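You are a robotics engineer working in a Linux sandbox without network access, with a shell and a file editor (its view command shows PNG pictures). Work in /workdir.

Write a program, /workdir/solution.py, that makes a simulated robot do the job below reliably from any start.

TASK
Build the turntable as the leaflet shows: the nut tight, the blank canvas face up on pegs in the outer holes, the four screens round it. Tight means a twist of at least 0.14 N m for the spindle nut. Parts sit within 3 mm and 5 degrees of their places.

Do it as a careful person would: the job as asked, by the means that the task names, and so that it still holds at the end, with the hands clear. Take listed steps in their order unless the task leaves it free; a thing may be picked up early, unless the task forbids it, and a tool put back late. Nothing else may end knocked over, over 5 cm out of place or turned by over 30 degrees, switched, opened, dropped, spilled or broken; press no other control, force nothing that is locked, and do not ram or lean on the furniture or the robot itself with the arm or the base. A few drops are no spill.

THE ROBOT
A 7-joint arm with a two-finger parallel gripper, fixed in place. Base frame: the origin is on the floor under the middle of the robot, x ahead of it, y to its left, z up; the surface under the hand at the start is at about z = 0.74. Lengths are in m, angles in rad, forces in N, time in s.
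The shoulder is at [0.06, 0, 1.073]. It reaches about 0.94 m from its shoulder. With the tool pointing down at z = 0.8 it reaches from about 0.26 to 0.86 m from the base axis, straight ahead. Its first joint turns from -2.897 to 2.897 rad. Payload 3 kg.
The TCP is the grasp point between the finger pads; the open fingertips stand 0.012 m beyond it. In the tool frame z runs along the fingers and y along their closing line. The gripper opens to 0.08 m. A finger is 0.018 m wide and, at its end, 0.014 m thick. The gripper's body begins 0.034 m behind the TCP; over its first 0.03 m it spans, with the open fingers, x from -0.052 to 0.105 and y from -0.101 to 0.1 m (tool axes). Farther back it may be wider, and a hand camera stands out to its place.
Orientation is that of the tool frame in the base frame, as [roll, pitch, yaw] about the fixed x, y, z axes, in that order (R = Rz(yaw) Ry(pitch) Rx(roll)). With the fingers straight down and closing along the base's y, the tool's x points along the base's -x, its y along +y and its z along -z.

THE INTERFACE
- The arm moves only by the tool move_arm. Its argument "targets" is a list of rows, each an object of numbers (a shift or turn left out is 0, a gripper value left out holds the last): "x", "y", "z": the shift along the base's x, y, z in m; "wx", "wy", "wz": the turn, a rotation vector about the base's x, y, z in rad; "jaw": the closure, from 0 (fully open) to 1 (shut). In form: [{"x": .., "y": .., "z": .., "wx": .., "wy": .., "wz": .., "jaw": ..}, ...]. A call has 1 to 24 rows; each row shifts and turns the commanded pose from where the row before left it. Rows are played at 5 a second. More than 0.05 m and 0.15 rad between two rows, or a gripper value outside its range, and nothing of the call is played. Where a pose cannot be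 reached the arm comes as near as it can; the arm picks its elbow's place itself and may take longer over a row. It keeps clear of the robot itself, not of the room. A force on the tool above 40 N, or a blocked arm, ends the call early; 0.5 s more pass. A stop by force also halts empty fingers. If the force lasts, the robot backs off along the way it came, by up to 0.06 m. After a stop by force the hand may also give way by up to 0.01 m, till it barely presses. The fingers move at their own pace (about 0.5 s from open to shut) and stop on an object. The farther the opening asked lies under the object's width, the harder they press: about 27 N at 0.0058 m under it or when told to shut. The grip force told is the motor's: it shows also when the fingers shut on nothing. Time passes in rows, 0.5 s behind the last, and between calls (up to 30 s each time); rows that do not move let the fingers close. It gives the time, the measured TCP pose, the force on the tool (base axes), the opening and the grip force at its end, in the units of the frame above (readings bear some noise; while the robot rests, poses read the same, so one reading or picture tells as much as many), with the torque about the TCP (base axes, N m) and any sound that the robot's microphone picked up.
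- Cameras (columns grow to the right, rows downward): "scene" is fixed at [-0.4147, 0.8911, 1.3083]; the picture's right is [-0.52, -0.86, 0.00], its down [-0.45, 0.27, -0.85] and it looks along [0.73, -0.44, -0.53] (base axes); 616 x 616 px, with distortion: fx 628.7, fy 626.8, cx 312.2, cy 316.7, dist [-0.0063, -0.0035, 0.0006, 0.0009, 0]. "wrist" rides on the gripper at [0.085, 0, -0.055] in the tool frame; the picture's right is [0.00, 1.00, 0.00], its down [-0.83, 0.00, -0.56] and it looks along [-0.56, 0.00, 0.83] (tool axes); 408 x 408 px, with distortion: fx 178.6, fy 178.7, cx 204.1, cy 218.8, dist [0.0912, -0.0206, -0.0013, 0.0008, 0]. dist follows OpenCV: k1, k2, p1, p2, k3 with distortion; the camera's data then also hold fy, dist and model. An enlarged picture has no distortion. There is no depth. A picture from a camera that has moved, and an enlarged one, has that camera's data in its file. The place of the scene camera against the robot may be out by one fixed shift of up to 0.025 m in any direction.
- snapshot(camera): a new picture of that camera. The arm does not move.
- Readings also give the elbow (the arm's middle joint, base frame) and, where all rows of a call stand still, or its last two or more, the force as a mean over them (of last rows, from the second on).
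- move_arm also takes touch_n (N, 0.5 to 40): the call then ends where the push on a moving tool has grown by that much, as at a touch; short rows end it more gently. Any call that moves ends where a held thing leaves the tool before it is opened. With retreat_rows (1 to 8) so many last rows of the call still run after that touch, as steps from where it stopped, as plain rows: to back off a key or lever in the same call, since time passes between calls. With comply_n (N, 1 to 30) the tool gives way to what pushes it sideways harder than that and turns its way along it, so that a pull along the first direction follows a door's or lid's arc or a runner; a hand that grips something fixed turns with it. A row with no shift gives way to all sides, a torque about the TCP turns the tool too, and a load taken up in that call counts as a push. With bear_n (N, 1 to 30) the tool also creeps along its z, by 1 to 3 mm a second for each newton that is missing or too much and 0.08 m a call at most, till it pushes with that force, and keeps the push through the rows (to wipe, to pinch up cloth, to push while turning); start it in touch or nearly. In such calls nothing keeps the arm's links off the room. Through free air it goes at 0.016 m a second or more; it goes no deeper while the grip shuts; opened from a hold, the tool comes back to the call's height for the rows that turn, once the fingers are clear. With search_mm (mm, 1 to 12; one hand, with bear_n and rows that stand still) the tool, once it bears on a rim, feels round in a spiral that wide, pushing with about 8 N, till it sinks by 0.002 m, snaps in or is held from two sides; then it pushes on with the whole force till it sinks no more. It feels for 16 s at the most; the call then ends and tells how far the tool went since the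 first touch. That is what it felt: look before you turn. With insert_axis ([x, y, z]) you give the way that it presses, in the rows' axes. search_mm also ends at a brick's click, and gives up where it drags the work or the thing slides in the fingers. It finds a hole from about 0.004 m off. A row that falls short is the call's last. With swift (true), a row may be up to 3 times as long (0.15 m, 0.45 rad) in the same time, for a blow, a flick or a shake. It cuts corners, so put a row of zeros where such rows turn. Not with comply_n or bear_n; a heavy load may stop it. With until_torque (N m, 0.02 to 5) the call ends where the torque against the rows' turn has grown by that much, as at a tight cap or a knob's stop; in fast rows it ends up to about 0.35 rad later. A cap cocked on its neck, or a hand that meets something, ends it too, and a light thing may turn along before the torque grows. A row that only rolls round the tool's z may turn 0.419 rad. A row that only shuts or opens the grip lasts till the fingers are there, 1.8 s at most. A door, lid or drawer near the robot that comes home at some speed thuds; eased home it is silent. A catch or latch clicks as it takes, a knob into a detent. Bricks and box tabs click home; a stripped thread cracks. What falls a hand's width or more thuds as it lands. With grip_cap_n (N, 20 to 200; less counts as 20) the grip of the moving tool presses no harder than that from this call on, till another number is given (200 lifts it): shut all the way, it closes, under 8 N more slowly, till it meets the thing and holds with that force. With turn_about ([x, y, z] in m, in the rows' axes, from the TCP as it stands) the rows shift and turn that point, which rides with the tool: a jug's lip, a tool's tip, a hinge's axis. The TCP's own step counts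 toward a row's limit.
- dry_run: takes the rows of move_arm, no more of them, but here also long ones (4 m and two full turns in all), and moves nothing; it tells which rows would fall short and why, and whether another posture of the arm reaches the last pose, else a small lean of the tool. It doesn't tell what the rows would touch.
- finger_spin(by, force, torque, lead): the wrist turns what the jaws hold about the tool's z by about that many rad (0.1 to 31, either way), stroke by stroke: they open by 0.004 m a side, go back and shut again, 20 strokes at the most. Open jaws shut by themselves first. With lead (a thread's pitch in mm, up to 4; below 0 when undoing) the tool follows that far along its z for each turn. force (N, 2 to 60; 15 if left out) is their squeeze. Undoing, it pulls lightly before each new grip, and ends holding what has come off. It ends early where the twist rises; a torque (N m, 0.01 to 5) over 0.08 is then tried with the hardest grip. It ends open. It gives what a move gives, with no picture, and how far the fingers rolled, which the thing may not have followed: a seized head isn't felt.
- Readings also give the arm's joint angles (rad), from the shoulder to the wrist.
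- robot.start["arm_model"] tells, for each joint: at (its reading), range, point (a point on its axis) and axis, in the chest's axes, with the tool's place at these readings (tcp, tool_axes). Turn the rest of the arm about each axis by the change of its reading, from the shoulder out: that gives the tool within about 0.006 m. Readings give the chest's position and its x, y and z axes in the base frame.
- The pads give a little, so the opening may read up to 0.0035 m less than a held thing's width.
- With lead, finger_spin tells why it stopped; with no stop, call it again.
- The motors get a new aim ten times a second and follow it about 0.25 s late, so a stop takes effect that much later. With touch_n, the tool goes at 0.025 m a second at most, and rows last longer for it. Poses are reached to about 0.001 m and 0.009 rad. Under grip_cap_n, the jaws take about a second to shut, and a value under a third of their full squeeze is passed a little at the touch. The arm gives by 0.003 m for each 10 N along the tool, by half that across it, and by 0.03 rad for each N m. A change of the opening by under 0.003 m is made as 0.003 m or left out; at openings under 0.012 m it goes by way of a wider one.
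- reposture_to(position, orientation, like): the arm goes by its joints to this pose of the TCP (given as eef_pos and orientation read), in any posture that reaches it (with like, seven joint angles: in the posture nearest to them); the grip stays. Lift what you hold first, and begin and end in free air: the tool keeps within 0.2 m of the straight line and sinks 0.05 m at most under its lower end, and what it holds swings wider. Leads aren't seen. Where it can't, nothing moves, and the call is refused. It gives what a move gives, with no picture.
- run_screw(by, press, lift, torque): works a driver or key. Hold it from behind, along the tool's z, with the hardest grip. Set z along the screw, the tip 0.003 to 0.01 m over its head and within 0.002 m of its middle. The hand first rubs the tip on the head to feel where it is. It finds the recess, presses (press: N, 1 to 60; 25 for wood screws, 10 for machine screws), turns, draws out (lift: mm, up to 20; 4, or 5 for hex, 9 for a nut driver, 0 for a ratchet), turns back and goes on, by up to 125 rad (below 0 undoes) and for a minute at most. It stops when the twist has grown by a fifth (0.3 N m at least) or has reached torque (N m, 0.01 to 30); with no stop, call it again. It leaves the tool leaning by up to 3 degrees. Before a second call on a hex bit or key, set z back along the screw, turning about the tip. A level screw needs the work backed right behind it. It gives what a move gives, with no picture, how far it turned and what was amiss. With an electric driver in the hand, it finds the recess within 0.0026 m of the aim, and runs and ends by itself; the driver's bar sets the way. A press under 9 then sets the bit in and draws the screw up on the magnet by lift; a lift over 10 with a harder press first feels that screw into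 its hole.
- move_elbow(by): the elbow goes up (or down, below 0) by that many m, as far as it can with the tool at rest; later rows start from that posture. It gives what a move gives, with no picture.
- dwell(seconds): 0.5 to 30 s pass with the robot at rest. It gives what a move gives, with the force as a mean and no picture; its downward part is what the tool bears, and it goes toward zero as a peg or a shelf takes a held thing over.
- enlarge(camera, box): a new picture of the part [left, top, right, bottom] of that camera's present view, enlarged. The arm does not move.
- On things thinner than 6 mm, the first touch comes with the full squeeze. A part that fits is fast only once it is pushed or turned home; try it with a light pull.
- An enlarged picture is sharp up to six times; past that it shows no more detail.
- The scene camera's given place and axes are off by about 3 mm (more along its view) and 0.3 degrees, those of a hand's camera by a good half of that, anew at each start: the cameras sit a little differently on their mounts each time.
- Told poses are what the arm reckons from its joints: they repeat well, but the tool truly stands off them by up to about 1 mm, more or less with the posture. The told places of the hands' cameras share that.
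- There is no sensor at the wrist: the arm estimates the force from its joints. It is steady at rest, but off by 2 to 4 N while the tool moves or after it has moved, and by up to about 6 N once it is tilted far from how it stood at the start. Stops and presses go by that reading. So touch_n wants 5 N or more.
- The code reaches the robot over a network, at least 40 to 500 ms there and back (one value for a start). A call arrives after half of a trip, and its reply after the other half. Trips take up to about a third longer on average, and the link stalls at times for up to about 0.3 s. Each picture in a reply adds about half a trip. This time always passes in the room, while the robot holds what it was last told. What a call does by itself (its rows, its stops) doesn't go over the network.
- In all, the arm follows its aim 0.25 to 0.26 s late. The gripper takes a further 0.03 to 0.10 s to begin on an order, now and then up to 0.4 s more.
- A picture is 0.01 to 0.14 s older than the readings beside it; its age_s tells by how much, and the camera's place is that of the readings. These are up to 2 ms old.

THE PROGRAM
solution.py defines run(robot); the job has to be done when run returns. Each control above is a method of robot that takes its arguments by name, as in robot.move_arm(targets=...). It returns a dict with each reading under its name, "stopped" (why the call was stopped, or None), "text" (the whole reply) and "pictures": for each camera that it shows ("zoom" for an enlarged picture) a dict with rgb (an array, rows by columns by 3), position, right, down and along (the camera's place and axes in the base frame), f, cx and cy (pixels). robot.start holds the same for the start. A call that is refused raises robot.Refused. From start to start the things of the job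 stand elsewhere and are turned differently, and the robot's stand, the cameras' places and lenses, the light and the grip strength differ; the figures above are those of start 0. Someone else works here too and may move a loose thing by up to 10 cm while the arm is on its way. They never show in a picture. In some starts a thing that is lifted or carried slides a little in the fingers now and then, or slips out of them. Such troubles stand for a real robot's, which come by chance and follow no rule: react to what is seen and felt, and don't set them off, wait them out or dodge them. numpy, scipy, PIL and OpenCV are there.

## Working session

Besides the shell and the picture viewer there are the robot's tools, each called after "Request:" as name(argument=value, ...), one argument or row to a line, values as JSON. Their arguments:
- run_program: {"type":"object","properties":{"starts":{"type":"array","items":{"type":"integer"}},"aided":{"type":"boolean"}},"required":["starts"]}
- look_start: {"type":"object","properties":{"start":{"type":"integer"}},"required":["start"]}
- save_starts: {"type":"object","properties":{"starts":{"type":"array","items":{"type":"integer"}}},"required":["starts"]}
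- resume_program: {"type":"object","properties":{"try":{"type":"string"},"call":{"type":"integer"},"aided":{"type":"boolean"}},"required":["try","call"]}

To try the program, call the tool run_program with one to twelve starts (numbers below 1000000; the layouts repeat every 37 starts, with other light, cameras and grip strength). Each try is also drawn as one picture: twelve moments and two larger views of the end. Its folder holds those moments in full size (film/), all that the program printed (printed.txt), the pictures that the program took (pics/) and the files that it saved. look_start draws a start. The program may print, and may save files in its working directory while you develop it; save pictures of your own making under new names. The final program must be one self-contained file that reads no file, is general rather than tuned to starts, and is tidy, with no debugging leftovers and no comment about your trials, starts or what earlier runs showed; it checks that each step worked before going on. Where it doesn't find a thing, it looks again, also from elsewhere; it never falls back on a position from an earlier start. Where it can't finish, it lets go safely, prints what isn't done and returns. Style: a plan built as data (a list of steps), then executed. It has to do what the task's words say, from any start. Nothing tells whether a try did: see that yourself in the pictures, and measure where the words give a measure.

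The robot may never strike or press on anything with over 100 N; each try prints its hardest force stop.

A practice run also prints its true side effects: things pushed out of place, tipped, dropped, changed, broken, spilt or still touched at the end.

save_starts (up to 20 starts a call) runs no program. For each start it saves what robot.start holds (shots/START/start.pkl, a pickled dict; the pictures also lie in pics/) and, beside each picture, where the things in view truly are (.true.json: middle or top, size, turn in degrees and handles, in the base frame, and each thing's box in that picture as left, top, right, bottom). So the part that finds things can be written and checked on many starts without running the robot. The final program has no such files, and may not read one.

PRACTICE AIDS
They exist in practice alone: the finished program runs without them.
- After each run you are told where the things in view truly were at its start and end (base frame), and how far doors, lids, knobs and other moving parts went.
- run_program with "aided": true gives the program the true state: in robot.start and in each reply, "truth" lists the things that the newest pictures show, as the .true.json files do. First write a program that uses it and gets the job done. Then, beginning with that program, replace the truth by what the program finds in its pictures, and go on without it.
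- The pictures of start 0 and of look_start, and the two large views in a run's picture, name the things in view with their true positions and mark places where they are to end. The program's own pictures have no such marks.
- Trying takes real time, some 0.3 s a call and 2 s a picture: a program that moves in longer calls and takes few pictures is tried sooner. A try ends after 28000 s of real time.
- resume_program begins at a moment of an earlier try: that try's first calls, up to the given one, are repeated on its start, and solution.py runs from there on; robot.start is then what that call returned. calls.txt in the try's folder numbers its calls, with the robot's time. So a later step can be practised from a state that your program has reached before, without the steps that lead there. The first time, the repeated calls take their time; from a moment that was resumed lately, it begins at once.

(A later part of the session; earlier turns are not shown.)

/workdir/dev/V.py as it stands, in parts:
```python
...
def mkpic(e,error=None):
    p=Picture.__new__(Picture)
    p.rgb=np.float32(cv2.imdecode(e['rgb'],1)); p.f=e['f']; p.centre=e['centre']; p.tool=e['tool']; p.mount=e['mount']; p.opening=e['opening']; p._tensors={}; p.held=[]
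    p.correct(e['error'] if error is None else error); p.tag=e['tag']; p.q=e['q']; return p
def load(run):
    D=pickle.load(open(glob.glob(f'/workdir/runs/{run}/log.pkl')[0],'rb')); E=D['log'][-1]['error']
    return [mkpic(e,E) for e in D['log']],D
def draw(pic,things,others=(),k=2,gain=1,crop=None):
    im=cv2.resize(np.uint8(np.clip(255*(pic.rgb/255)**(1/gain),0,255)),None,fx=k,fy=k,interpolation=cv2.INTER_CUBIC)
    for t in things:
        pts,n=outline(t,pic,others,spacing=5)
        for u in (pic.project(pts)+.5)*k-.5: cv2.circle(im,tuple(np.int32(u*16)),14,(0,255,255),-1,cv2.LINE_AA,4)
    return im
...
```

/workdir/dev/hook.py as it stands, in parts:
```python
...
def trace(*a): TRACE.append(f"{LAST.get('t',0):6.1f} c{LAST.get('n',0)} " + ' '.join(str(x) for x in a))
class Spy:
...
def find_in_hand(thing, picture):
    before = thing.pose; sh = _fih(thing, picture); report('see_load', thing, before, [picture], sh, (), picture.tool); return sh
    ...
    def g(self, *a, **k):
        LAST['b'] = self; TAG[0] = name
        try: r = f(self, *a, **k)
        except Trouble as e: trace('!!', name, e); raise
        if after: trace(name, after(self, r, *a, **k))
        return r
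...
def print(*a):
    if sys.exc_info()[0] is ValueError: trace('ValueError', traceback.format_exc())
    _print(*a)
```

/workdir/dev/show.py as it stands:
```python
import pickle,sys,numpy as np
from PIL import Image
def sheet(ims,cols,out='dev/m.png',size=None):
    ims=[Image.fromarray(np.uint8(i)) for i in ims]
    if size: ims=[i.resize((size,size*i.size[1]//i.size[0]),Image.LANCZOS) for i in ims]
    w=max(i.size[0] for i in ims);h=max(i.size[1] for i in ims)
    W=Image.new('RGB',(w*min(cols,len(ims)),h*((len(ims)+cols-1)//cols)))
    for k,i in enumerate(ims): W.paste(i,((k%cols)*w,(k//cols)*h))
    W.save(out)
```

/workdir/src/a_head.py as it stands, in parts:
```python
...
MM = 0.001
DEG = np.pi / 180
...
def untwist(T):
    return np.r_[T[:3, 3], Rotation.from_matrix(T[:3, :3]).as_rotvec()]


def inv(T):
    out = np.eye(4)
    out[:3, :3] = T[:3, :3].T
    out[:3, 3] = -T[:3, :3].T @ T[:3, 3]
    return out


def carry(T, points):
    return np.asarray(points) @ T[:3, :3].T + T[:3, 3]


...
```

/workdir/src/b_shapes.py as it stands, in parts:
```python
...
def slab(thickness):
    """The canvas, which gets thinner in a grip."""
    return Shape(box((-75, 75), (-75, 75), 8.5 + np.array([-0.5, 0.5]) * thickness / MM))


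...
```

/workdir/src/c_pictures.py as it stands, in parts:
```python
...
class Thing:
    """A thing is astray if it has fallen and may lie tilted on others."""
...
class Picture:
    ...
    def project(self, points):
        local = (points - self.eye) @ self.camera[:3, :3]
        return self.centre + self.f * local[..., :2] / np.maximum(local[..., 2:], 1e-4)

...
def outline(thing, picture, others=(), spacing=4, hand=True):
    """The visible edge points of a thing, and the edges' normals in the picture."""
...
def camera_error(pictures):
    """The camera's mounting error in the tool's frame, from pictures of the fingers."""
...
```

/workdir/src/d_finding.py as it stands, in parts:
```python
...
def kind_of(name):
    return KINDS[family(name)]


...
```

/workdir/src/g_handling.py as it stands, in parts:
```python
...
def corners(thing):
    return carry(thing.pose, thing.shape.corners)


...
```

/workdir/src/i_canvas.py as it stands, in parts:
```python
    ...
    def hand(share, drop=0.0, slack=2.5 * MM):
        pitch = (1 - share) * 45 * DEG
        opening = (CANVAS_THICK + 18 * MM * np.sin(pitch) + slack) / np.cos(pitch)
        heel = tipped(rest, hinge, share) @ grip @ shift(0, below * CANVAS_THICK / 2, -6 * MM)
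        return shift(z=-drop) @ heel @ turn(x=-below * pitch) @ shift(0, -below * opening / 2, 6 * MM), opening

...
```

View /workdir/dev/m.png

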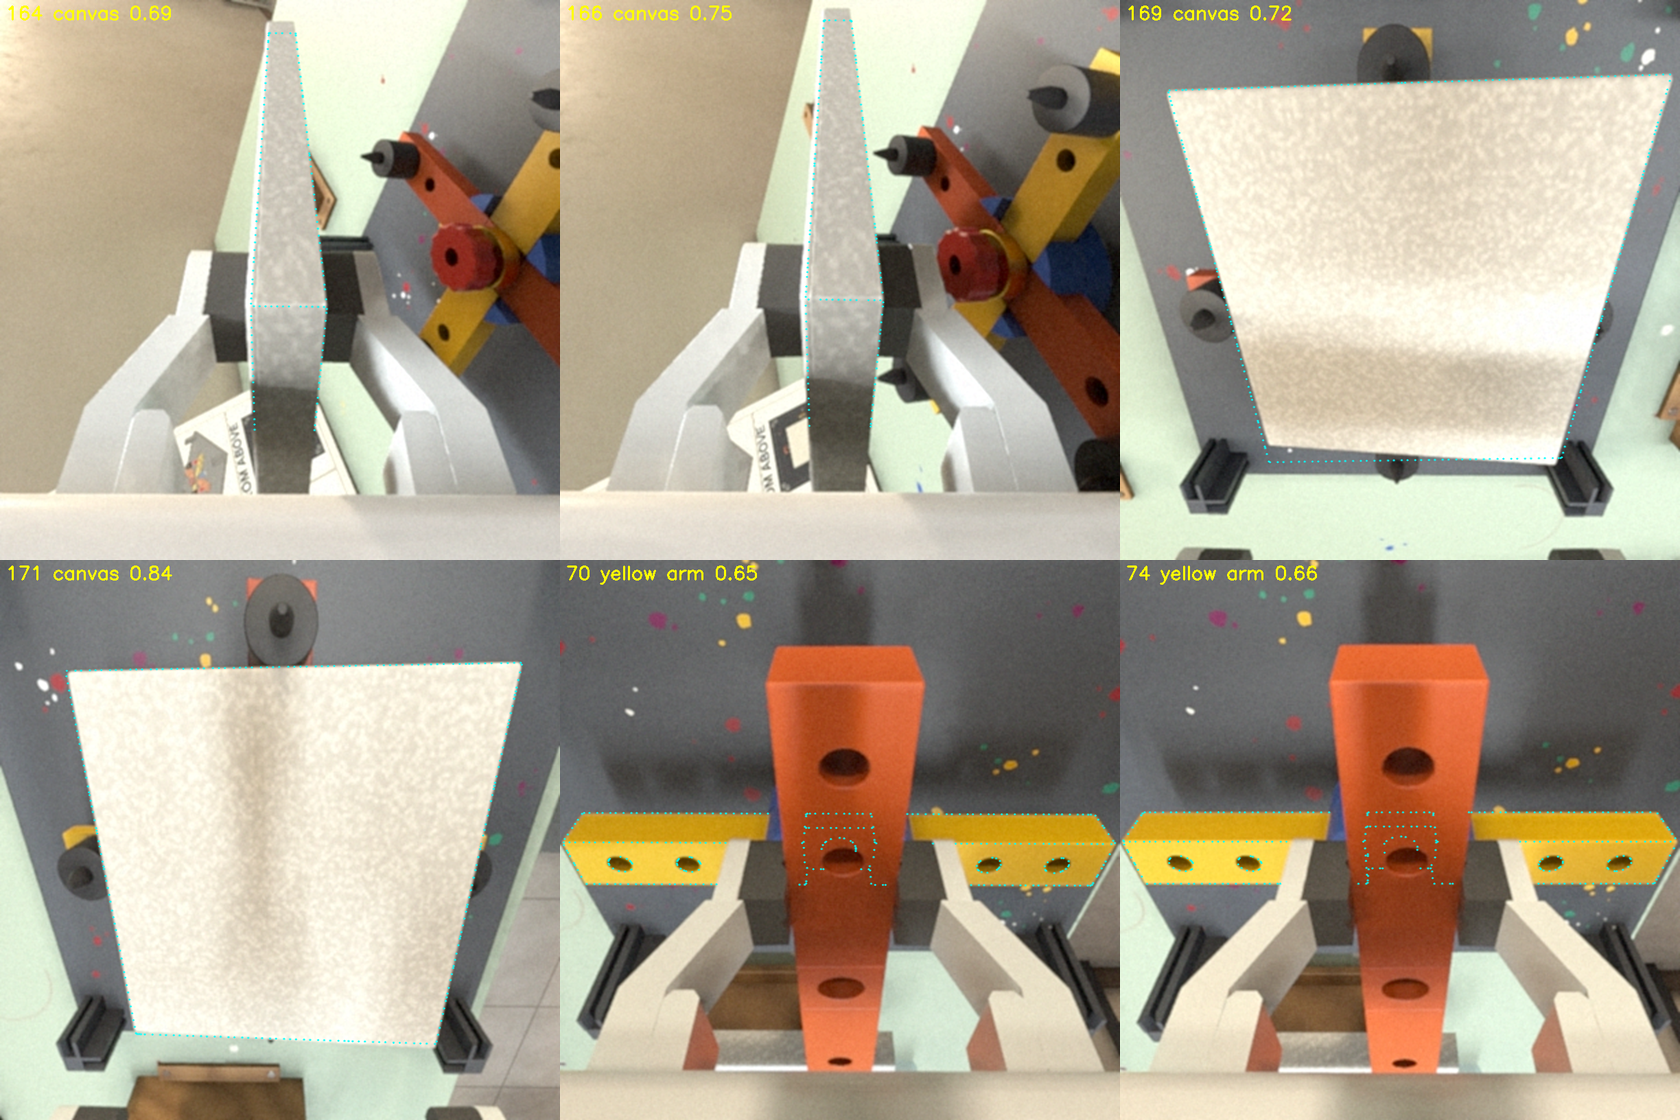

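```bash
cd /workdir && cat > /tmp/t_cv.py <<'E'
exec(open('dev/V.py').read())
C=[]
for d in sorted(glob.glob('runs/02[6-9]_*')):
    D=pickle.load(open(d+'/log.pkl','rb')); F=D['fits']
    for i,f in enumerate(F):
        if f['who']=='see_load' and f['name']=='canvas':
            e=D['log'][f['pics'][-1]]; T={t['name']:t for t in e['truth']}
            aim=next(g for g in F[i+1:] if g['who']=='aim'); ta=[t for t in D['log'][aim['pics'][-1]]['truth'] if t['name']==aim['name']]
            bias=(np.array(ta[0]['centre'])-carry(aim['pose'],(0,0,.007))) if ta else np.zeros(3)
            C.append(dict(run=d[5:],e=e,f=f,truth=T.get('blank canvas'),bias=bias))
pickle.dump(C,open('/tmp/cv.pkl','wb'))
print(len(C),C[0]['truth'])
ims=[]
for c in C[1::10][:6]+[c for c in C if c['run']=='029_start43'][:2]:
    p=mkpic(c['e']); u=p.project(carry(c['f']['pose'],np.array([(-75,-75,8.5),(-75,75,8.5),(75,-75,8.5),(75,75,8.5)])*MM))
    k=np.argsort(np.linalg.norm(carry(c['f']['pose'],np.array([(-75,-75,8.5),(-75,75,8.5),(75,-75,8.5),(75,75,8.5)])*MM)-p.eye,axis=1))[0]
    im=np.uint8(p.rgb); x,y=u[k].astype(int)
    a=cv2.resize(im[y-45:y+45,x-45:x+45],(400,400),interpolation=cv2.INTER_CUBIC); b=cv2.resize(im[0:45,x-45:x+45],(400,200),interpolation=cv2.INTER_CUBIC)
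    ims.append(np.vstack([b,a]))
from PIL import Image
Image.fromarray(np.vstack([np.hstack(ims[:4]),np.hstack(ims[4:8])])).save('dev/m.png')
E
python /tmp/t_cv.py
```

```text
62 {'name': 'blank canvas', 'centre': [0.405, 0.376, 0.9], 'size': [0.15, 0.15, 0.017], 'yaw': -135.0, 'tilt': 21, 'foot_top_z': [0.854, 0.947]}
```

View /workdir/dev/m.png

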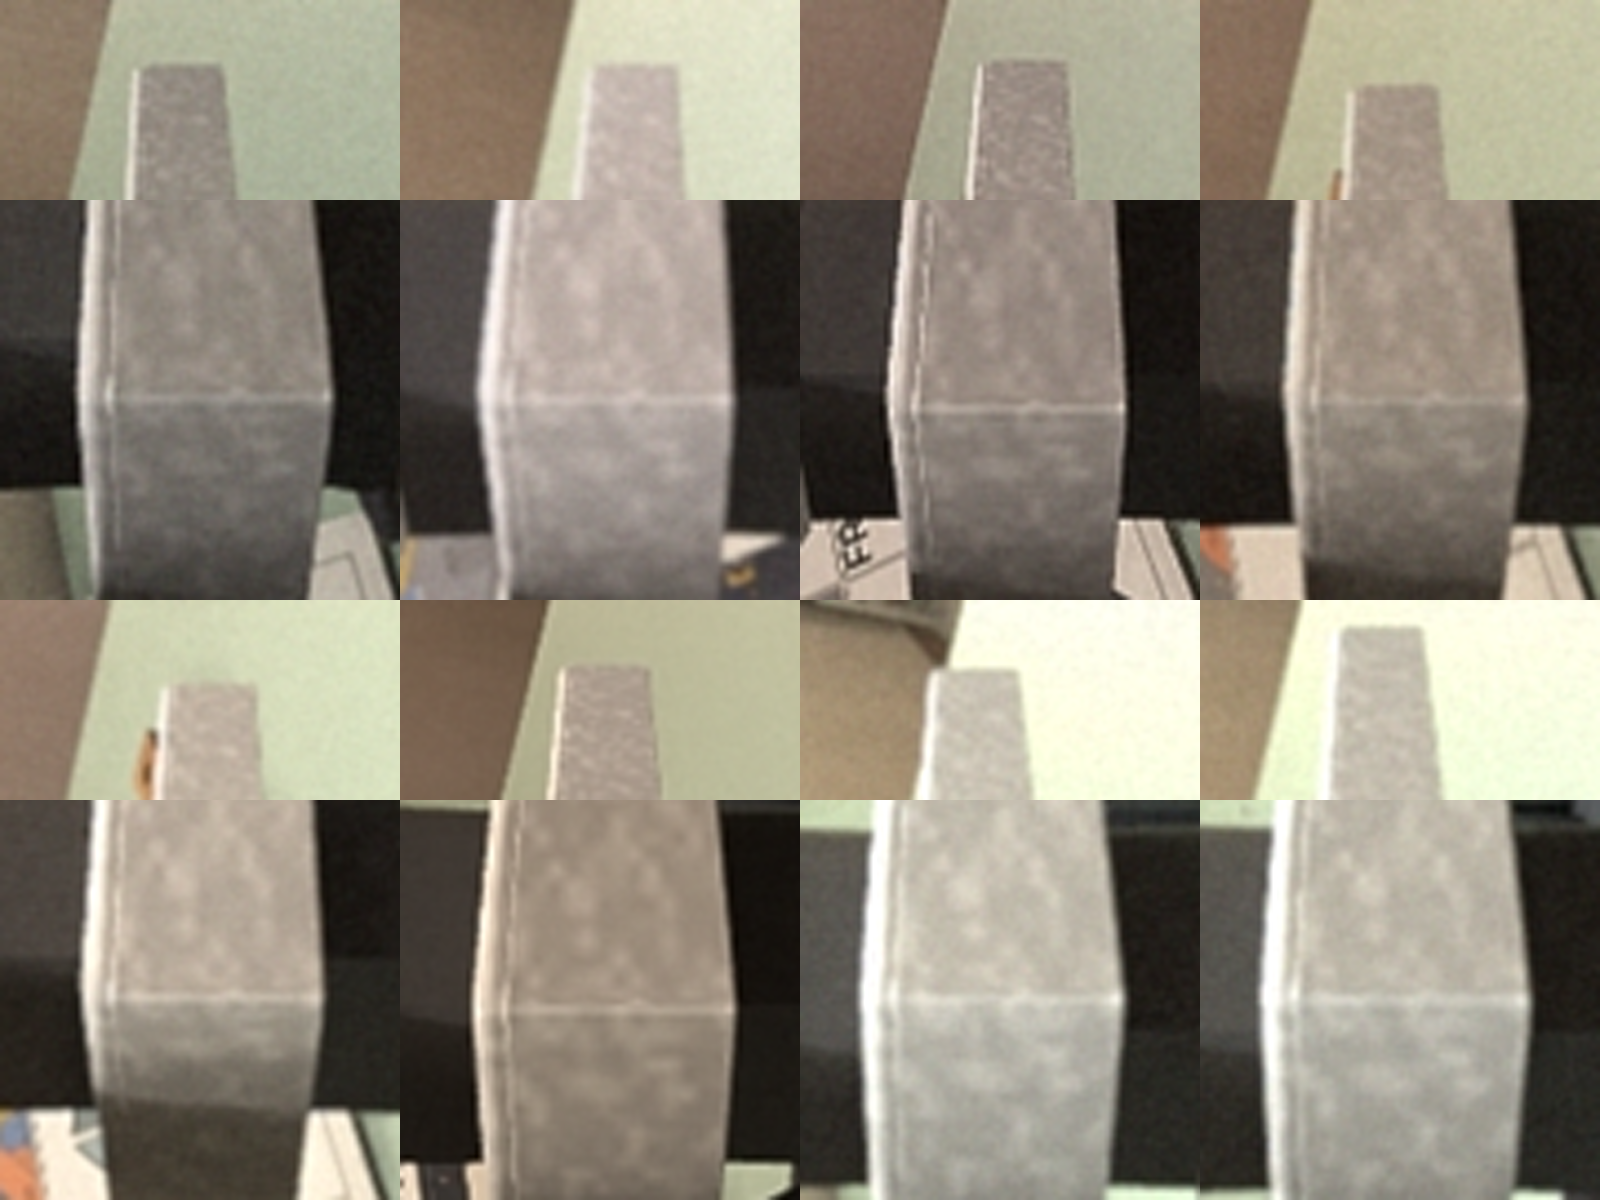

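```bash
cd /workdir && cat > /tmp/t_cv2.py <<'E'
exec(open('dev/V.py').read())
C=pickle.load(open('/tmp/cv.pkl','rb'))
def zone(t,z,dt=0.25):
    s=slab(t+dt*MM)
    if z:
        k=(np.abs(s.points[:,:2])>(75-z)*MM).all(1)
        for a in ('points','runs','faces_a','faces_b','sharp'): setattr(s,a,getattr(s,a)[k])
    return s
def run(z,dt,show=False):
  E=[];S=[]
  for i,c in enumerate(C):
    if i%2: continue
    p=mkpic(c['e']); t=Thing('canvas',zone(p.opening,z,dt),c['f']['ref']); sh=find_in_hand(t,p)
    err=np.array(c['truth']['centre'])-c['bias']*(1,1,0)-carry(t.pose,(0,0,.0085)); err=(p.tool[:3,:3].T@err)*1e3
    e0=p.tool[:3,:3].T@(np.array(c['truth']['centre'])-c['bias']*(1,1,0)-carry(c['f']['ref'],(0,0,.0085)))*1e3
    E.append(err); S.append(sh)
    if show: print(c['run'],err.round(1),'true shift',e0.round(1),round(float(sh),2),round(untwist(inv(p.tool)@t.pose@inv(c['f']['ref'])@p.tool)[4]/DEG,1))
  E=np.array(E); print(z,dt,'mean',E.mean(0).round(2),'sd',E.std(0).round(2),'max',np.abs(E).max(0).round(1),'share',np.min(S).round(2),np.mean(S).round(2),flush=True)
for a in sys.argv[1:]:
    z,dt,*s=a.split(','); run(float(z),float(dt),bool(s))
E
export OMP_NUM_THREADS=1; (python /tmp/t_cv2.py 0,.25 5,.25 20,.25 & python /tmp/t_cv2.py 10,.25,1; wait)
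```

```text
026_start16 [-0.4  0.7  0. ] true shift [-0.4  1.1 -5.4] 0.84 1.5
026_start36 [ 1.1  0.2 -0.7] true shift [ 1.3  0.6 -4.2] 0.74 2.6
027_start0 [ 0.3 -0.5 -1.4] true shift [-1.  -0.2 -1.2] 0.85 3.1
027_start1 [ 1.1 -0.9 -1.7] true shift [ 0.  -0.6 -2. ] 0.91 2.8
027_start10 [ 0.9  0.1 -0.9] true shift [ 1.3  0.5 -5.8] 0.83 1.5
027_start12 [ 0.2 -0.1 -1.6] true shift [-0.2  0.3 -2.8] 0.76 1.8
027_start9 [ 0.3  0.2 -0. ] true shift [-0.3  0.2 -2.9] 0.77 1.6
028_start11 [ 0.5  0.2 -1.3] true shift [ 0.3  0.6 -6.4] 0.67 1.2
028_start15 [ 0.6 -0.1 -1.5] true shift [-1.1  0.1 -8.3] 0.81 1.3
028_start17 [ 0.6 -0.8 -0.3] true shift [ 0.4 -0.4 -4. ] 0.77 3.1
028_start2 [ 0.5  1.3 -0.9] true shift [ 0.6  1.4 -2. ] 0.87 2.6
028_start3 [-0.   0.9  0.9] true shift [-0.7  0.9  0.9] 0.79 3.4
028_start30 [ 1.4 -0.4 -0.9] true shift [ 0.6 -0.  -5.5] 0.83 2.6
028_start31 [ 0.9  0.4 -0.9] true shift [-1.   0.7 -1. ] 0.83 2.5
028_start32 [ 1.7 -0.2 -1.4] true shift [ 0.5  0.2 -4.9] 0.87 2.6
028_start5 [ 0.9 -0.1 -1.1] true shift [ 0.1  0.2 -1.2] 0.83 2.4
028_start7 [-0.7  0.  -0.4] true shift [-0.4  0.4 -1.9] 0.9 1.7
028_start8 [ 0.5 -0.7 -1.4] true shift [-0.  -0.3 -4.7] 0.74 2.0
028_start8 [ 0.6 -0.6 -1.3] true shift [-0.4 -0.2 -3.4] 0.7 4.8
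028_start8 [ 0.2 -1.5 -1.2] true shift [ 0.9 -1.1  1.1] 0.79 5.0
028_start8 [ 0.  -0.5 -0.6] true shift [-0.7 -0.1  5.8] 0.85 6.2
029_start41 [ 1.6 -0.2 -1.6] true shift [ 0.4  0.2 -3.5] 0.87 2.6
029_start43 [ 0.5 -0.4 -1.9] true shift [ 0.4 -0.1 -6.4] 0.77 1.2
029_start50 [ 0.2  0.1 -0.2] true shift [-2.   0.5  0. ] 0.77 2.7
029_start55 [ 0.3 -0.3  0.4] true shift [-1.1 -0.   0.8] 0.71 3.7
029_start56 [ 0.7 -0.9 -1.7] true shift [-0.2 -0.6 -6. ] 0.8 2.4
029_start58 [ 0.8 -0.2 -0.1] true shift [ -1.    0.1 -16.9] 0.82 -6.2
029_start59 [ 1.5 -0.6 -2.4] true shift [ 0.1 -0.2 -2.5] 0.84 3.2
029_start60 [ 1.5 -0.5 -1.3] true shift [ 1.2 -0.2 -5. ] 0.91 2.1
029_start61 [ 0.9  0.3 -0.6] true shift [ 0.1  0.6 -2.4] 0.9 2.9
029_start62 [-0.  -0.2 -0.2] true shift [-0.4  0.2 -3.9] 0.89 2.2
10.0 0.25 mean [ 0.62 -0.17 -0.9 ] sd [0.57 0.56 0.73] max [1.7 1.5 2.4] share 0.67 0.81
0.0 0.25 mean [ 0.07 -0.22 -1.7 ] sd [1.6  0.52 1.  ] max [6.3 1.6 3.8] share 0.66 0.78
5.0 0.25 mean [ 0.56 -0.18 -1.03] sd [1.31 0.54 1.27] max [5.4 1.5 5.3] share 0.62 0.77
20.0 0.25 mean [ 0.5  -0.17 -0.97] sd [0.71 0.52 0.86] max [1.9 1.6 3.5] share 0.68 0.8
```

```bash
cd /workdir && export OMP_NUM_THREADS=1; (python /tmp/t_cv2.py 10,0.05 & python /tmp/t_cv2.py 13,0; wait); grep -v "look_over\|check_neigh\|changed by as" runs/029_start51/trace.txt | awk '($1>60 && $1<160) || ($1>345 && $1<420) || ($1>465 && $1<600)' | cut -c1-175 | sed 's/  */ /g; s/ at \[[^]]*\]//'
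```

```text
10.0 0.05 mean [ 0.02 -0.18  0.1 ] sd [0.55 0.52 0.74] max [1.2 1.5 2. ] share 0.66 0.81
13.0 0.0 mean [-0.06 -0.15  0.23] sd [0.71 0.53 1.12] max [2.4 1.5 4.4] share 0.67 0.81
 73.0 c70 see_load slide ring p35 sh 0.75 d [-0.9 -0. -1.3] [-0. 0.2 0.1] | true-est [-0.1 -0.5 -0.9] tilt 1
 73.0 c70 take slide ring lean 0 cost 1.1 w 0.04 F 32.9
 83.2 c76 see_load slide ring p36 sh 0.73 d [ 0. -0. -0.] [ 0. 0. -0.] | true-est [-0.6 -0.5 -1.8] tilt 0
 83.2 c77 aim spindle p37 sh 0.54 d [ 1. -0.8 0.3] [ 0. -0. -0.] 
 87.2 c80 see_load slide ring p38 sh 0.74 d [-0. -0. -0.] [-0. 0. -0.] | true-est [-0. -0.3 -1.6] tilt 0
 87.2 c81 aim spindle p39 sh 0.53 d [-1.3 0.9 1.7] [ 0. -0. 0.] 
 93.9 c84 lower left 0.2
 99.0 c89 sits slide ring p40 sh 0.82 d [-0.4 -0.6 2.2] [ 0.2 -0.4 0. ] | true-est [ 0.2 -0.4 -2.2] tilt 0
 100.5 c92 sits slide ring p42 sh 0.86 d [-0.2 -0.3 2.1] [ 0.2 -0.7 0. ] | true-est [-0. -0.7 -2.1] tilt 0
 104.7 c96 sight hub p44 sh 0.63 d [-0.9 -0.8 1.6] [-0. -0. -0.1] | true-est [-0.7 0.1 -1.6] tilt 0
 106.8 c98 sight hub p45 sh 0.67 d [0.1 0.4 1.5] [-0. -0. 0.] | true-est [-0.6 -0.3 -1.5] tilt 0
 106.8 c98 sight hub p45 sh 0.66 d [-0.2 -0.3 1.8] [-0. 0. 0.] | true-est [-0.6 0.1 -1.8] tilt 0
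 120.1 c109 see_load hub p46 sh 0.69 d [-0.4 -0. -1.9] [0.1 0.1 0.1] | true-est [-0.4 -0.5 -1.5] tilt 0
 120.1 c109 take hub lean 0 cost 0.3 w 0.0579 F 32.7
 127.7 c113 see_load hub p47 sh 0.68 d [0. 0. 0.] [ 0. 0. -0.] | true-est [ 0.2 0.2 -2.1] tilt 0
 127.7 c114 aim spindle p48 sh 0.63 d [1.6 0.2 0.3] [-0. 0. -0.] 
 131.1 c116 see_load hub p49 sh 0.68 d [ 0. -0. -0.] [ 0. -0. 0.] | true-est [-0.1 -0.4 -1.7] tilt 0
 131.1 c117 aim spindle p50 sh 0.55 d [-0.5 -0.1 0.7] [-0. 0. -0.] 
 136.8 c120 lower left 37.7
 138.0 c121 lower left 37.0
 143.5 c126 see_load hub p51 sh 0.67 d [ 0. 0. -0.] [ 0. 0. -0.] | true-est [ 0. -0.8 -1.3] tilt 0
 143.5 c127 aim spindle p52 sh 0.65 d [0.2 0.2 0.3] [-0. 0. -0.] 
 147.9 c130 see_load hub p53 sh 0.69 d [ 0. -0. -0.] [-0. 0. 0.] | true-est [-0.5 -0.6 -2.2] tilt 0
 147.9 c131 aim spindle p54 sh 0.70 d [-1.3 -0.2 1.6] [-0. 0. -0.] 
 154.2 c133 lower left 2.0
 159.7 c138 sits hub p55 sh 0.65 d [0.4 0.1 1.9] [-0. -0.2 -0.1] | true-est [-0.5 -0.2 -1.9] tilt 0
 345.2 c305 sight nut p118 sh 0.40 d [0.7 0.3 0.1] [ 0. -0. 0.] | true-est [-2.1 -0.6 0.8] tilt 0
 345.2 c305 sight nut p118 sh 0.42 d [-0.6 -0.1 0.5] [ 0. -0. -0.] | true-est [-1.5 -0.4 0.4] tilt 0
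 356.3 c315 see_load nut p119 sh 0.57 d [ 1.6 0. -2.3] [-0. -0.3 0. ] | true-est [-0.3 -0.1 -1.9] tilt 0
 356.3 c315 take nut lean 0 cost 0.2 w 0.0291 F 32.7
 362.3 c319 see_load nut p120 sh 0.60 d [0. 0. 0.] [-0. -0. 0.] | true-est [ 0.9 0.2 -2.2] tilt 0
 362.3 c320 aim spindle p121 sh 0.60 d [-0.3 -0.3 0.1] [-0. -0. -0.] 
 364.7 c322 see_load nut p122 sh 0.58 d [-0. 0. 0.] [0. 0. 0.] | true-est [ 0. -0.8 -2. ] tilt 0
 364.7 c323 aim spindle p123 sh 0.44 d [-0.1 0.1 0.2] [-0. -0. -0.] 
 367.8 c325 lower left 2.7
 369.1 c326 lower left 2.7
 374.4 c331 see_load nut p124 sh 0.63 d [ 0.7 -0. 0. ] [-0.1 -0.2 0. ] | true-est [-0.1 -0.3 -1.6] tilt 0
 374.4 c332 aim spindle p125 sh 0.62 d [ 0.4 -0.5 0.1] [-0. -0. -0.] 
 376.9 c334 see_load nut p126 sh 0.62 d [ 0. 0. -0.] [ 0. -0. 0.] | true-est [ 0.6 -0.4 -1.5] tilt 0
 376.9 c335 aim spindle p127 sh 0.41 d [-0. 0.1 0.1] [-0. -0. -0.] 
 384.1 c341 lower left 3.1
 385.3 c342 lower left 3.0
 390.7 c347 see_load nut p128 sh 0.65 d [ 0.2 -0. 0.3] [-0. -0. 0.] | true-est [-0.1 -1. -2.2] tilt 0
 390.7 c348 aim spindle p129 sh 0.60 d [ 0.6 -0.9 0.1] [-0. -0. -0.] 
 393.2 c350 see_load nut p130 sh 0.59 d [0.1 0. 0. ] [ 0. -0. 0.] | true-est [ 0. -1.1 -2.1] tilt 0
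 393.2 c351 aim spindle p131 sh 0.43 d [-0.1 0.1 0.2] [-0. -0. -0.] 
 397.3 c354 lower left 2.6
 398.6 c355 lower left 2.5
 413.3 c365 lower left 6.0
 467.4 c422 see_load nut p160 sh 0.57 d [0. 0. 0.] [-0. -0. -0.] | true-est [ 0.6 0.1 -1.8] tilt 0
 467.4 c423 aim spindle p161 sh 0.64 d [ 0.2 -0.4 0.1] [-0. -0. -0.] 
 470.5 c425 see_load nut p162 sh 0.52 d [-0. 0. 0.] [-0. -0. -0.] | true-est [ 0.9 -0.6 -2.3] tilt 0
 470.5 c426 aim spindle p163 sh 0.47 d [-0.3 0.4 0.6] [-0. -0. -0.] 
 475.8 c430 lower left 3.3
 477.1 c431 lower left 3.3
 482.4 c436 see_load nut p164 sh 0.63 d [ 1. -0. 0.8] [-0. -0.4 -0. ] | true-est [-0.6 -0.7 -1. ] tilt 0
 482.4 c437 aim spindle p165 sh 0.62 d [ 0.3 -0.7 0.1] [-0. -0. -0.] 
 484.9 c439 see_load nut p166 sh 0.64 d [ 0. -0. 0.] [ 0. 0. -0.] | true-est [ 0.2 -0.3 -1.4] tilt 1
 484.9 c440 aim spindle p167 sh 0.43 d [ 0. -0.1 -0.1] [-0. 0. 0.] 
 490.2 c444 lower left 2.5
 491.4 c445 lower left 2.5
 498.9 c452 see_load nut p168 sh 0.60 d [ 1.8 0.1 -0.2] [ 0. -0. -0.] | true-est [ 0.4 -0. -1.4] tilt 0
 498.9 c453 aim spindle p169 sh 0.61 d [ 0.2 -0.7 0.1] [-0. -0. -0.] 
 501.3 c455 see_load nut p170 sh 0.61 d [-0. -0. 0.] [-0. -0. 0.] | true-est [-0.1 -0.6 -1.8] tilt 0
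 501.3 c456 aim spindle p171 sh 0.42 d [-0.1 0.1 0.2] [-0. 0. -0.] 
 507.5 c461 move_arm {'stopped': 'stopped in row 2: the force on the tool passed its limit at '} tcp [0.2926 0.5185 0.8312] F [-1.6, -0.4, -1.1] w 0.0285
 509.0 c462 move_arm {'stopped': 'stopped in row 5: the held thing left the tool; the commande'} tcp [0.2934 0.5187 0.872 ] F [1.5, -0.1, -1.8] w 0.0
 527.5 c496 follow p181 by -0.5 off base 0.2 err -0.1
 542.4 c500 sight nut p196 sh 0.39 d [-2.2 0.8 0.1] [-0. -0. 0.] | true-est [-2.2 -0.6 0.8] tilt 0
 544.8 c502 sight nut p197 sh 0.41 d [0.2 0.2 0.3] [-0. -0. 0.] | true-est [-2.3 -0.9 0.6] tilt 0
 544.8 c502 sight nut p197 sh 0.42 d [-0.4 -0.1 0.5] [-0. -0. 0.] | true-est [-2. -0.6 0.4] tilt 0
```

```bash
cd /workdir && cat > /tmp/t_cal.py <<'E'
exec(open('dev/V.py').read())
R={}
for d in sorted(glob.glob('runs/02[6-9]_*')):
    D=pickle.load(open(d+'/log.pkl','rb')); P=[mkpic(e) for e in D['log'][:4]]
    E=[]
    for f in D['fits']:
        if f['who']=='see_load' and f['name'] in('slide ring','hub','collar','nut','yellow arm','orange arm'):
            e=D['log'][f['pics'][-1]]; S=kind_of(f['name']).shape; c=carry(f['pose'],(S.corners.min(0)+S.corners.max(0))/2)
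            t=min(e['truth'],key=lambda t:np.linalg.norm(c-t['centre'])); v=e['tool'][:3,:3].T@(t['centre']-c)*1e3
            if np.linalg.norm(v)<5: E.append(v)
    err,sh=camera_error(P); u=untwist(err); R[d[5:]]=(D['log'][:4],np.mean(E,0),err)
    print(d[5:],'err',(u[:3]*1e3).round(1),(u[3:]/DEG).round(2),'sh %.2f'%sh,'true-est in tool',np.mean(E,0).round(1),len(E))
pickle.dump(R,open('/tmp/cal.pkl','wb'))
ims=[]
for r in ('029_start51',):
    P=[mkpic(e) for e in R[r][0]]; err,sh=camera_error(P)
    ims+=[draw(p,p.hand()[1:],gain=1.5) for p in P]
    for p in P:
        im=cv2.resize(np.uint8(np.clip(255*(p.rgb/255)**(1/1.5),0,255)),None,fx=2,fy=2,interpolation=cv2.INTER_CUBIC)
        for t in p.hand()[1:]:
            pts,n=outline(t,p,(),spacing=5,hand=False)
            for u in (p.project(pts)+.5)*2-.5: cv2.circle(im,tuple(np.int32(u*16)),20,(0,255,255),-1,cv2.LINE_AA,4)
        ims.append(im)
sheet(ims[4:],2,size=700)
E
OMP_NUM_THREADS=1 python /tmp/t_cal.py
```

```text
026_start16 err [-0.2 -2.8 -2.2] [-0.08 -0.01  0.12] sh 0.47 true-est in tool [ 0.2 -0.2  0.5] 18
026_start17 err [ 2.5 -1.5 -1.1] [-0.07  0.01  0.13] sh 0.50 true-est in tool [0.3 0.3 0.4] 14
026_start36 err [-0.7 -0.3 -0.3] [ 0.03 -0.03 -0.  ] sh 0.46 true-est in tool [0.4 0.1 0.3] 18
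026_start8 err [0.4 0.  1.1] [ 0.12 -0.01 -0.11] sh 0.50 true-est in tool [-0.8 -0.8 -0.3] 11
027_start0 err [-0.9 -1.2 -0.3] [ 0.04  0.01 -0.1 ] sh 0.48 true-est in tool [-0.4  0.2  0.1] 18
027_start1 err [ 0.5 -1.9 -1.8] [ 0.03 -0.01  0.03] sh 0.51 true-est in tool [-0.1 -0.3  0.3] 18
027_start10 err [ 2.4 -0.4 -3.9] [ 0.08 -0.02  0.12] sh 0.50 true-est in tool [-0.1 -0.6  0.9] 20
027_start11 err [-0.3 -0.   0.1] [-0.04 -0.04  0.15] sh 0.46 true-est in tool [0.2 0.4 0.1] 12
027_start12 err [0.2 1.4 1. ] [ 0.09  0.   -0.  ] sh 0.46 true-est in tool [-0.2 -0.2 -0. ] 21
027_start2 err [ 3.8 -0.1 -1.7] [ 0.07  0.02 -0.04] sh 0.51 true-est in tool [-0.6  0.5  1.1] 5
027_start5 err [ 1.7 -1.6  0.4] [-0.   -0.    0.06] sh 0.47 true-est in tool [-0.1 -0.2  0.5] 9
027_start9 err [ 0.6 -1.7  0.8] [ 0.    0.01 -0.01] sh 0.48 true-est in tool [-0.4 -0.1 -0.1] 18
028_start11 err [-0.3 -0.   0.1] [-0.05 -0.04  0.15] sh 0.46 true-est in tool [0.3 0.2 0.1] 18
028_start15 err [-0.1 -2.2  1. ] [-0.1   0.01  0.09] sh 0.51 true-est in tool [ 0.3 -0.1 -0. ] 18
028_start17 err [ 2.5 -1.5 -1.1] [-0.07  0.01  0.13] sh 0.50 true-est in tool [0.3 0.4 0.4] 18
028_start18 err [ 2.  -2.4 -4. ] [ 0.06 -0.02 -0.06] sh 0.49 true-est in tool [ 0.2 -0.1  0.2] 18
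028_start2 err [ 3.8 -0.1 -1.7] [ 0.07  0.02 -0.04] sh 0.51 true-est in tool [0.5 0.6 0.9] 22
028_start3 err [ 2.3 -1.5 -4.7] [-0.07 -0.06  0.11] sh 0.46 true-est in tool [-0.1  0.7  0.7] 18
028_start30 err [ 2.5 -0.6 -1.8] [-0.02 -0.01  0.04] sh 0.51 true-est in tool [-0.6 -0.4 -0.3] 18
028_start31 err [-0.6  0.3  1. ] [0.06 0.   0.02] sh 0.52 true-est in tool [ 0.2  0.4 -0.4] 18
028_start32 err [ 2.4 -1.7 -5.4] [ 0.06  0.02 -0.1 ] sh 0.45 true-est in tool [ 0.1 -0.1  0.3] 18
028_start5 err [ 1.7 -1.6  0.4] [0.   0.   0.06] sh 0.47 true-est in tool [-0.1 -0.1  0.5] 20
028_start7 err [-1.  -1.3  1. ] [0.04 0.06 0.08] sh 0.53 true-est in tool [ 0.2 -0.1  0.4] 20
028_start8 err [0.4 0.  1.1] [ 0.12 -0.01 -0.11] sh 0.50 true-est in tool [-1.  -0.7 -0.2] 20
029_start41 err [0.1 1.1 0.7] [ 0.16 -0.01 -0.23] sh 0.52 true-est in tool [ 0.1 -0.2  0.4] 18
029_start43 err [-0.5 -1.9 -0. ] [ 0.06 -0.   -0.02] sh 0.48 true-est in tool [-0.1 -0.3  0.1] 25
029_start45 err [ 3.  -2.6 -4.1] [ 0.03 -0.06  0.08] sh 0.49 true-est in tool [-0.4 -0.3  0. ] 9
029_start50 err [ 2.4 -1.5  1.3] [ 0.05 -0.    0.02] sh 0.50 true-est in tool [-0.3  0.6  0.2] 20
029_start51 err [ 2.7 -0.  -0.3] [ 0.01  0.01 -0.02] sh 0.53 true-est in tool [ 0.3 -0.2  1.7] 33
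029_start55 err [-1.3  0.5 -0.5] [ 0.03 -0.03 -0.02] sh 0.44 true-est in tool [-0.5 -0.5  0.1] 18
029_start56 err [-2.4 -0.7 -0.7] [-0.08 -0.01  0.01] sh 0.49 true-est in tool [-0.3  0.1 -0.5] 18
029_start58 err [ 3.1 -1.2 -2.8] [-0.15 -0.    0.04] sh 0.54 true-est in tool [-0.  -0.2  0.2] 19
029_start59 err [-0.2 -1.  -0.8] [ 0.01 -0.01  0.13] sh 0.54 true-est in tool [-0.5  0.3 -0.2] 18
029_start60 err [ 1.3 -1.8 -1.1] [-0.06  0.04 -0.06] sh 0.51 true-est in tool [-0.8 -0.5 -0.7] 18
029_start61 err [ 2.1 -1.  -4.7] [-0.    0.01  0.05] sh 0.51 true-est in tool [-0.3 -0.   0.1] 20
029_start62 err [ 0.6 -0.4 -1.1] [-0.1  -0.02  0.02] sh 0.52 true-est in tool [ 0.2 -0.   0.4] 18
```

View /workdir/dev/m.png

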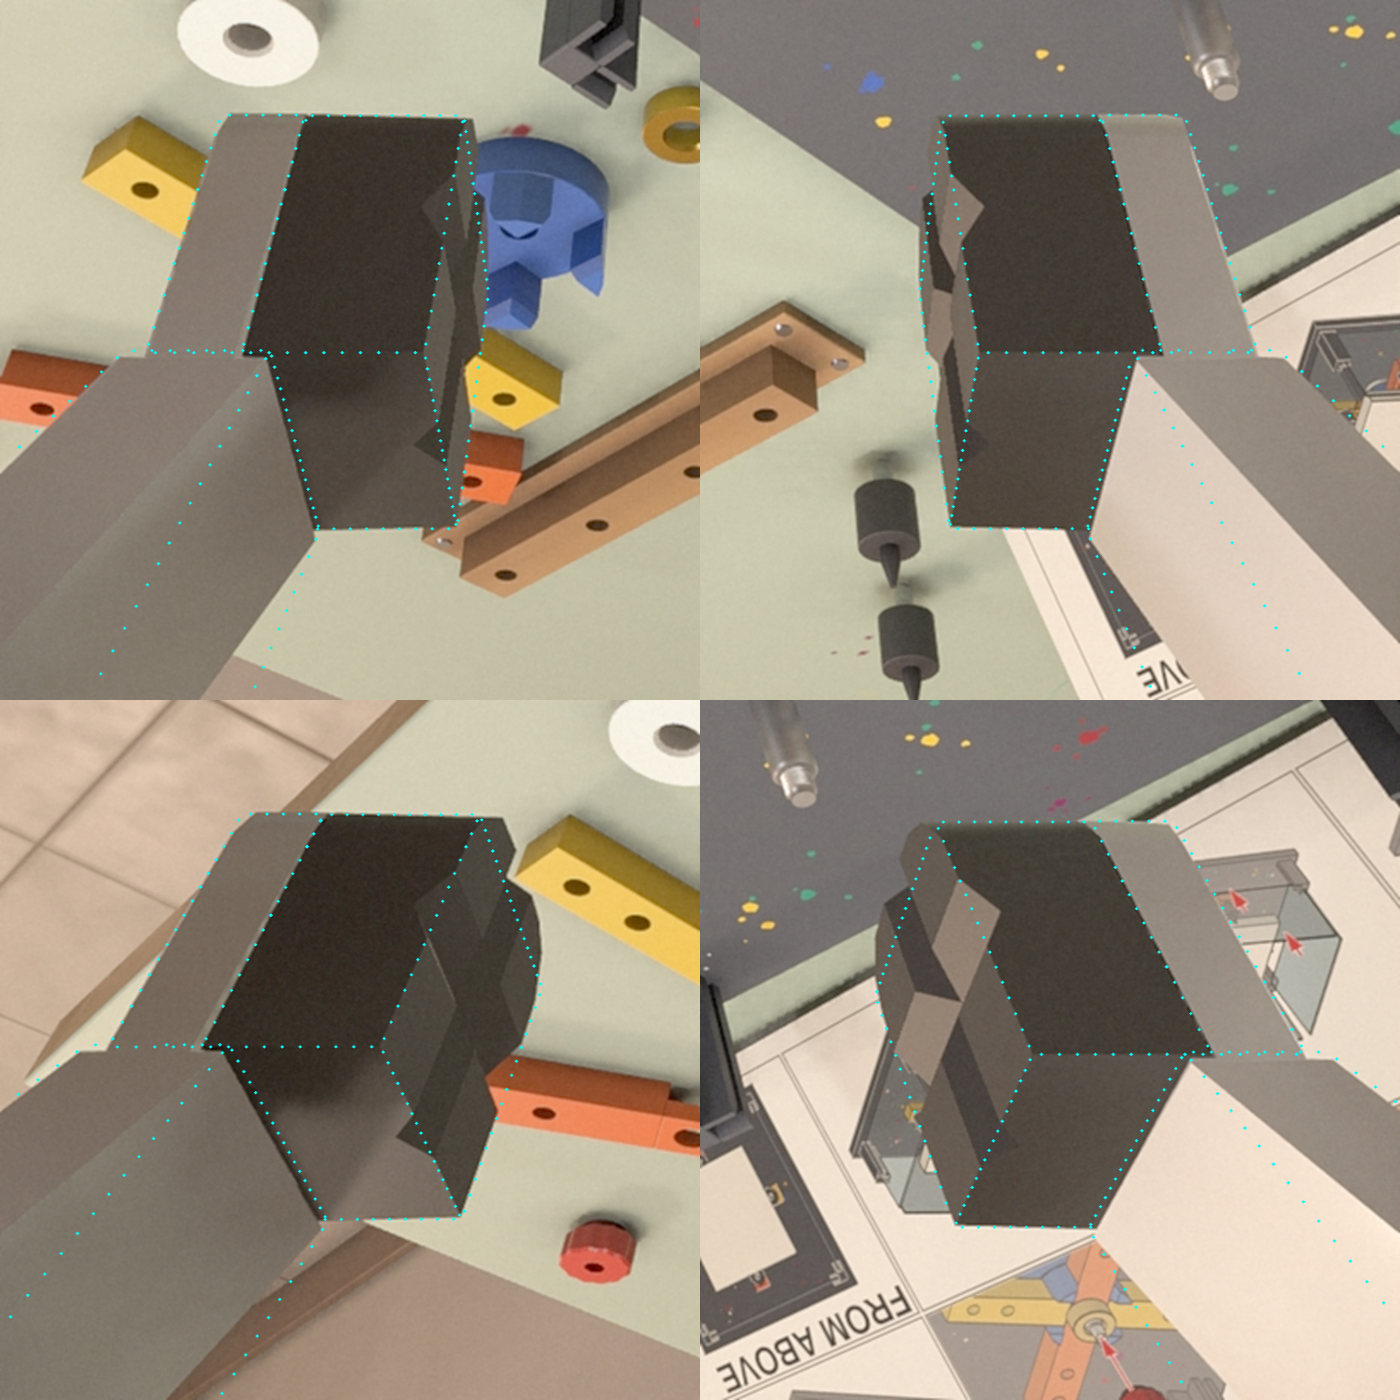

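```bash
cd /workdir && cat > /tmp/t_z.py <<'E'
import glob,re,numpy as np,collections
np.set_printoptions(precision=1,suppress=True,linewidth=200)
rows=[]
for d in sorted(glob.glob('runs/02[89]_*')):
    Z=collections.defaultdict(list)
    for l in open(d+'/trace.txt'):
        m=re.search(r'(\w+) ([a-z 0-9]+) p\d+ sh ([\d.]+) d \[(.*?)\] \[(.*?)\]',l)
        if m:
            z=float(m[4].split()[2]); n=m[2].rstrip(' 1234')
            if m[1] in('sight','approach'): Z[n].append(z)
            if m[1]=='measure_base': Z['base'].append(z)
            if m[1]=='sits' and n in('slide ring','hub','yellow arm','orange arm','collar','peg'): Z['sits'].append(z)
            t=re.search(r'true-est \[(.*?)\]',l)
            if m[1]=='see_load' and t and n not in('canvas','screen'): Z['true'].append(-float(t[1].split()[2]))
    f=lambda n,k=-1: Z[n][k] if Z[n] else np.nan
    r=[np.median(Z['true']),np.median(Z['sits']),f('base',0),f('slide ring'),f('hub'),f('yellow arm'),f('orange arm'),f('collar'),f('nut'),f('peg'),f('canvas'),f('rack')]; rows.append(r); print(d[5:].ljust(12),np.array(r))
R=np.array(rows); np.set_printoptions(precision=2); print('true sits base ring hub yel ora collar nut peg canvas rack'); print(np.nanmean(R-R[:,1:2],0)); print(np.nanstd(R-R[:,1:2],0))
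E
python /tmp/t_z.py 2>/dev/null
```

```text
028_start11  [0.  nan 0.1 nan nan nan nan nan nan nan nan nan]
028_start15  [-0.1  nan -0.2  nan  nan  nan  nan  nan  nan  nan  nan  nan]
028_start17  [ 0.4  nan -0.   nan  nan  nan  nan  nan  nan  nan  nan  nan]
028_start18  [0.2 nan 0.3 nan nan nan nan nan nan nan nan nan]
028_start2   [ 0.9  nan -0.   nan  nan  nan  nan  nan  nan  nan  nan  nan]
028_start3   [0.4 nan 0.6 nan nan nan nan nan nan nan nan nan]
028_start30  [-0.3  nan -0.5  nan  nan  nan  nan  nan  nan  nan  nan  nan]
028_start31  [-0.4  nan -0.4  nan  nan  nan  nan  nan  nan  nan  nan  nan]
028_start32  [ 0.4  nan -0.   nan  nan  nan  nan  nan  nan  nan  nan  nan]
028_start5   [0.3 nan 0.1 nan nan nan nan nan nan nan nan nan]
028_start7   [0.4 nan 0.6 nan nan nan nan nan nan nan nan nan]
028_start8   [-0.3  nan -0.5  nan  nan  nan  nan  nan  nan  nan  nan  nan]
029_start41  [0.3 nan 0.2 nan nan nan nan nan nan nan nan nan]
029_start43  [ 0.1  nan -0.2  nan  nan  nan  nan  nan  nan  nan  nan  nan]
029_start45  [ 0.   nan -0.5  nan  nan  nan  nan  nan  nan  nan  nan  nan]
029_start50  [ 0.1  nan -0.1  nan  nan  nan  nan  nan  nan  nan  nan  nan]
029_start51  [1.6 nan 1.5 nan nan nan nan nan nan nan nan nan]
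029_start55  [ 0.2  nan -0.2  nan  nan  nan  nan  nan  nan  nan  nan  nan]
029_start56  [-0.6  nan -1.3  nan  nan  nan  nan  nan  nan  nan  nan  nan]
029_start58  [ 0.1  nan -0.1  nan  nan  nan  nan  nan  nan  nan  nan  nan]
029_start59  [-0.2  nan -0.4  nan  nan  nan  nan  nan  nan  nan  nan  nan]
029_start60  [-0.9  nan -0.8  nan  nan  nan  nan  nan  nan  nan  nan  nan]
029_start61  [ 0.1  nan -0.1  nan  nan  nan  nan  nan  nan  nan  nan  nan]
029_start62  [0.5 nan 0.4 nan nan nan nan nan nan nan nan nan]
true sits base ring hub yel ora collar nut peg canvas rack
[nan nan nan nan nan nan nan nan nan nan nan nan]
[nan nan nan nan nan nan nan nan nan nan nan nan]
```

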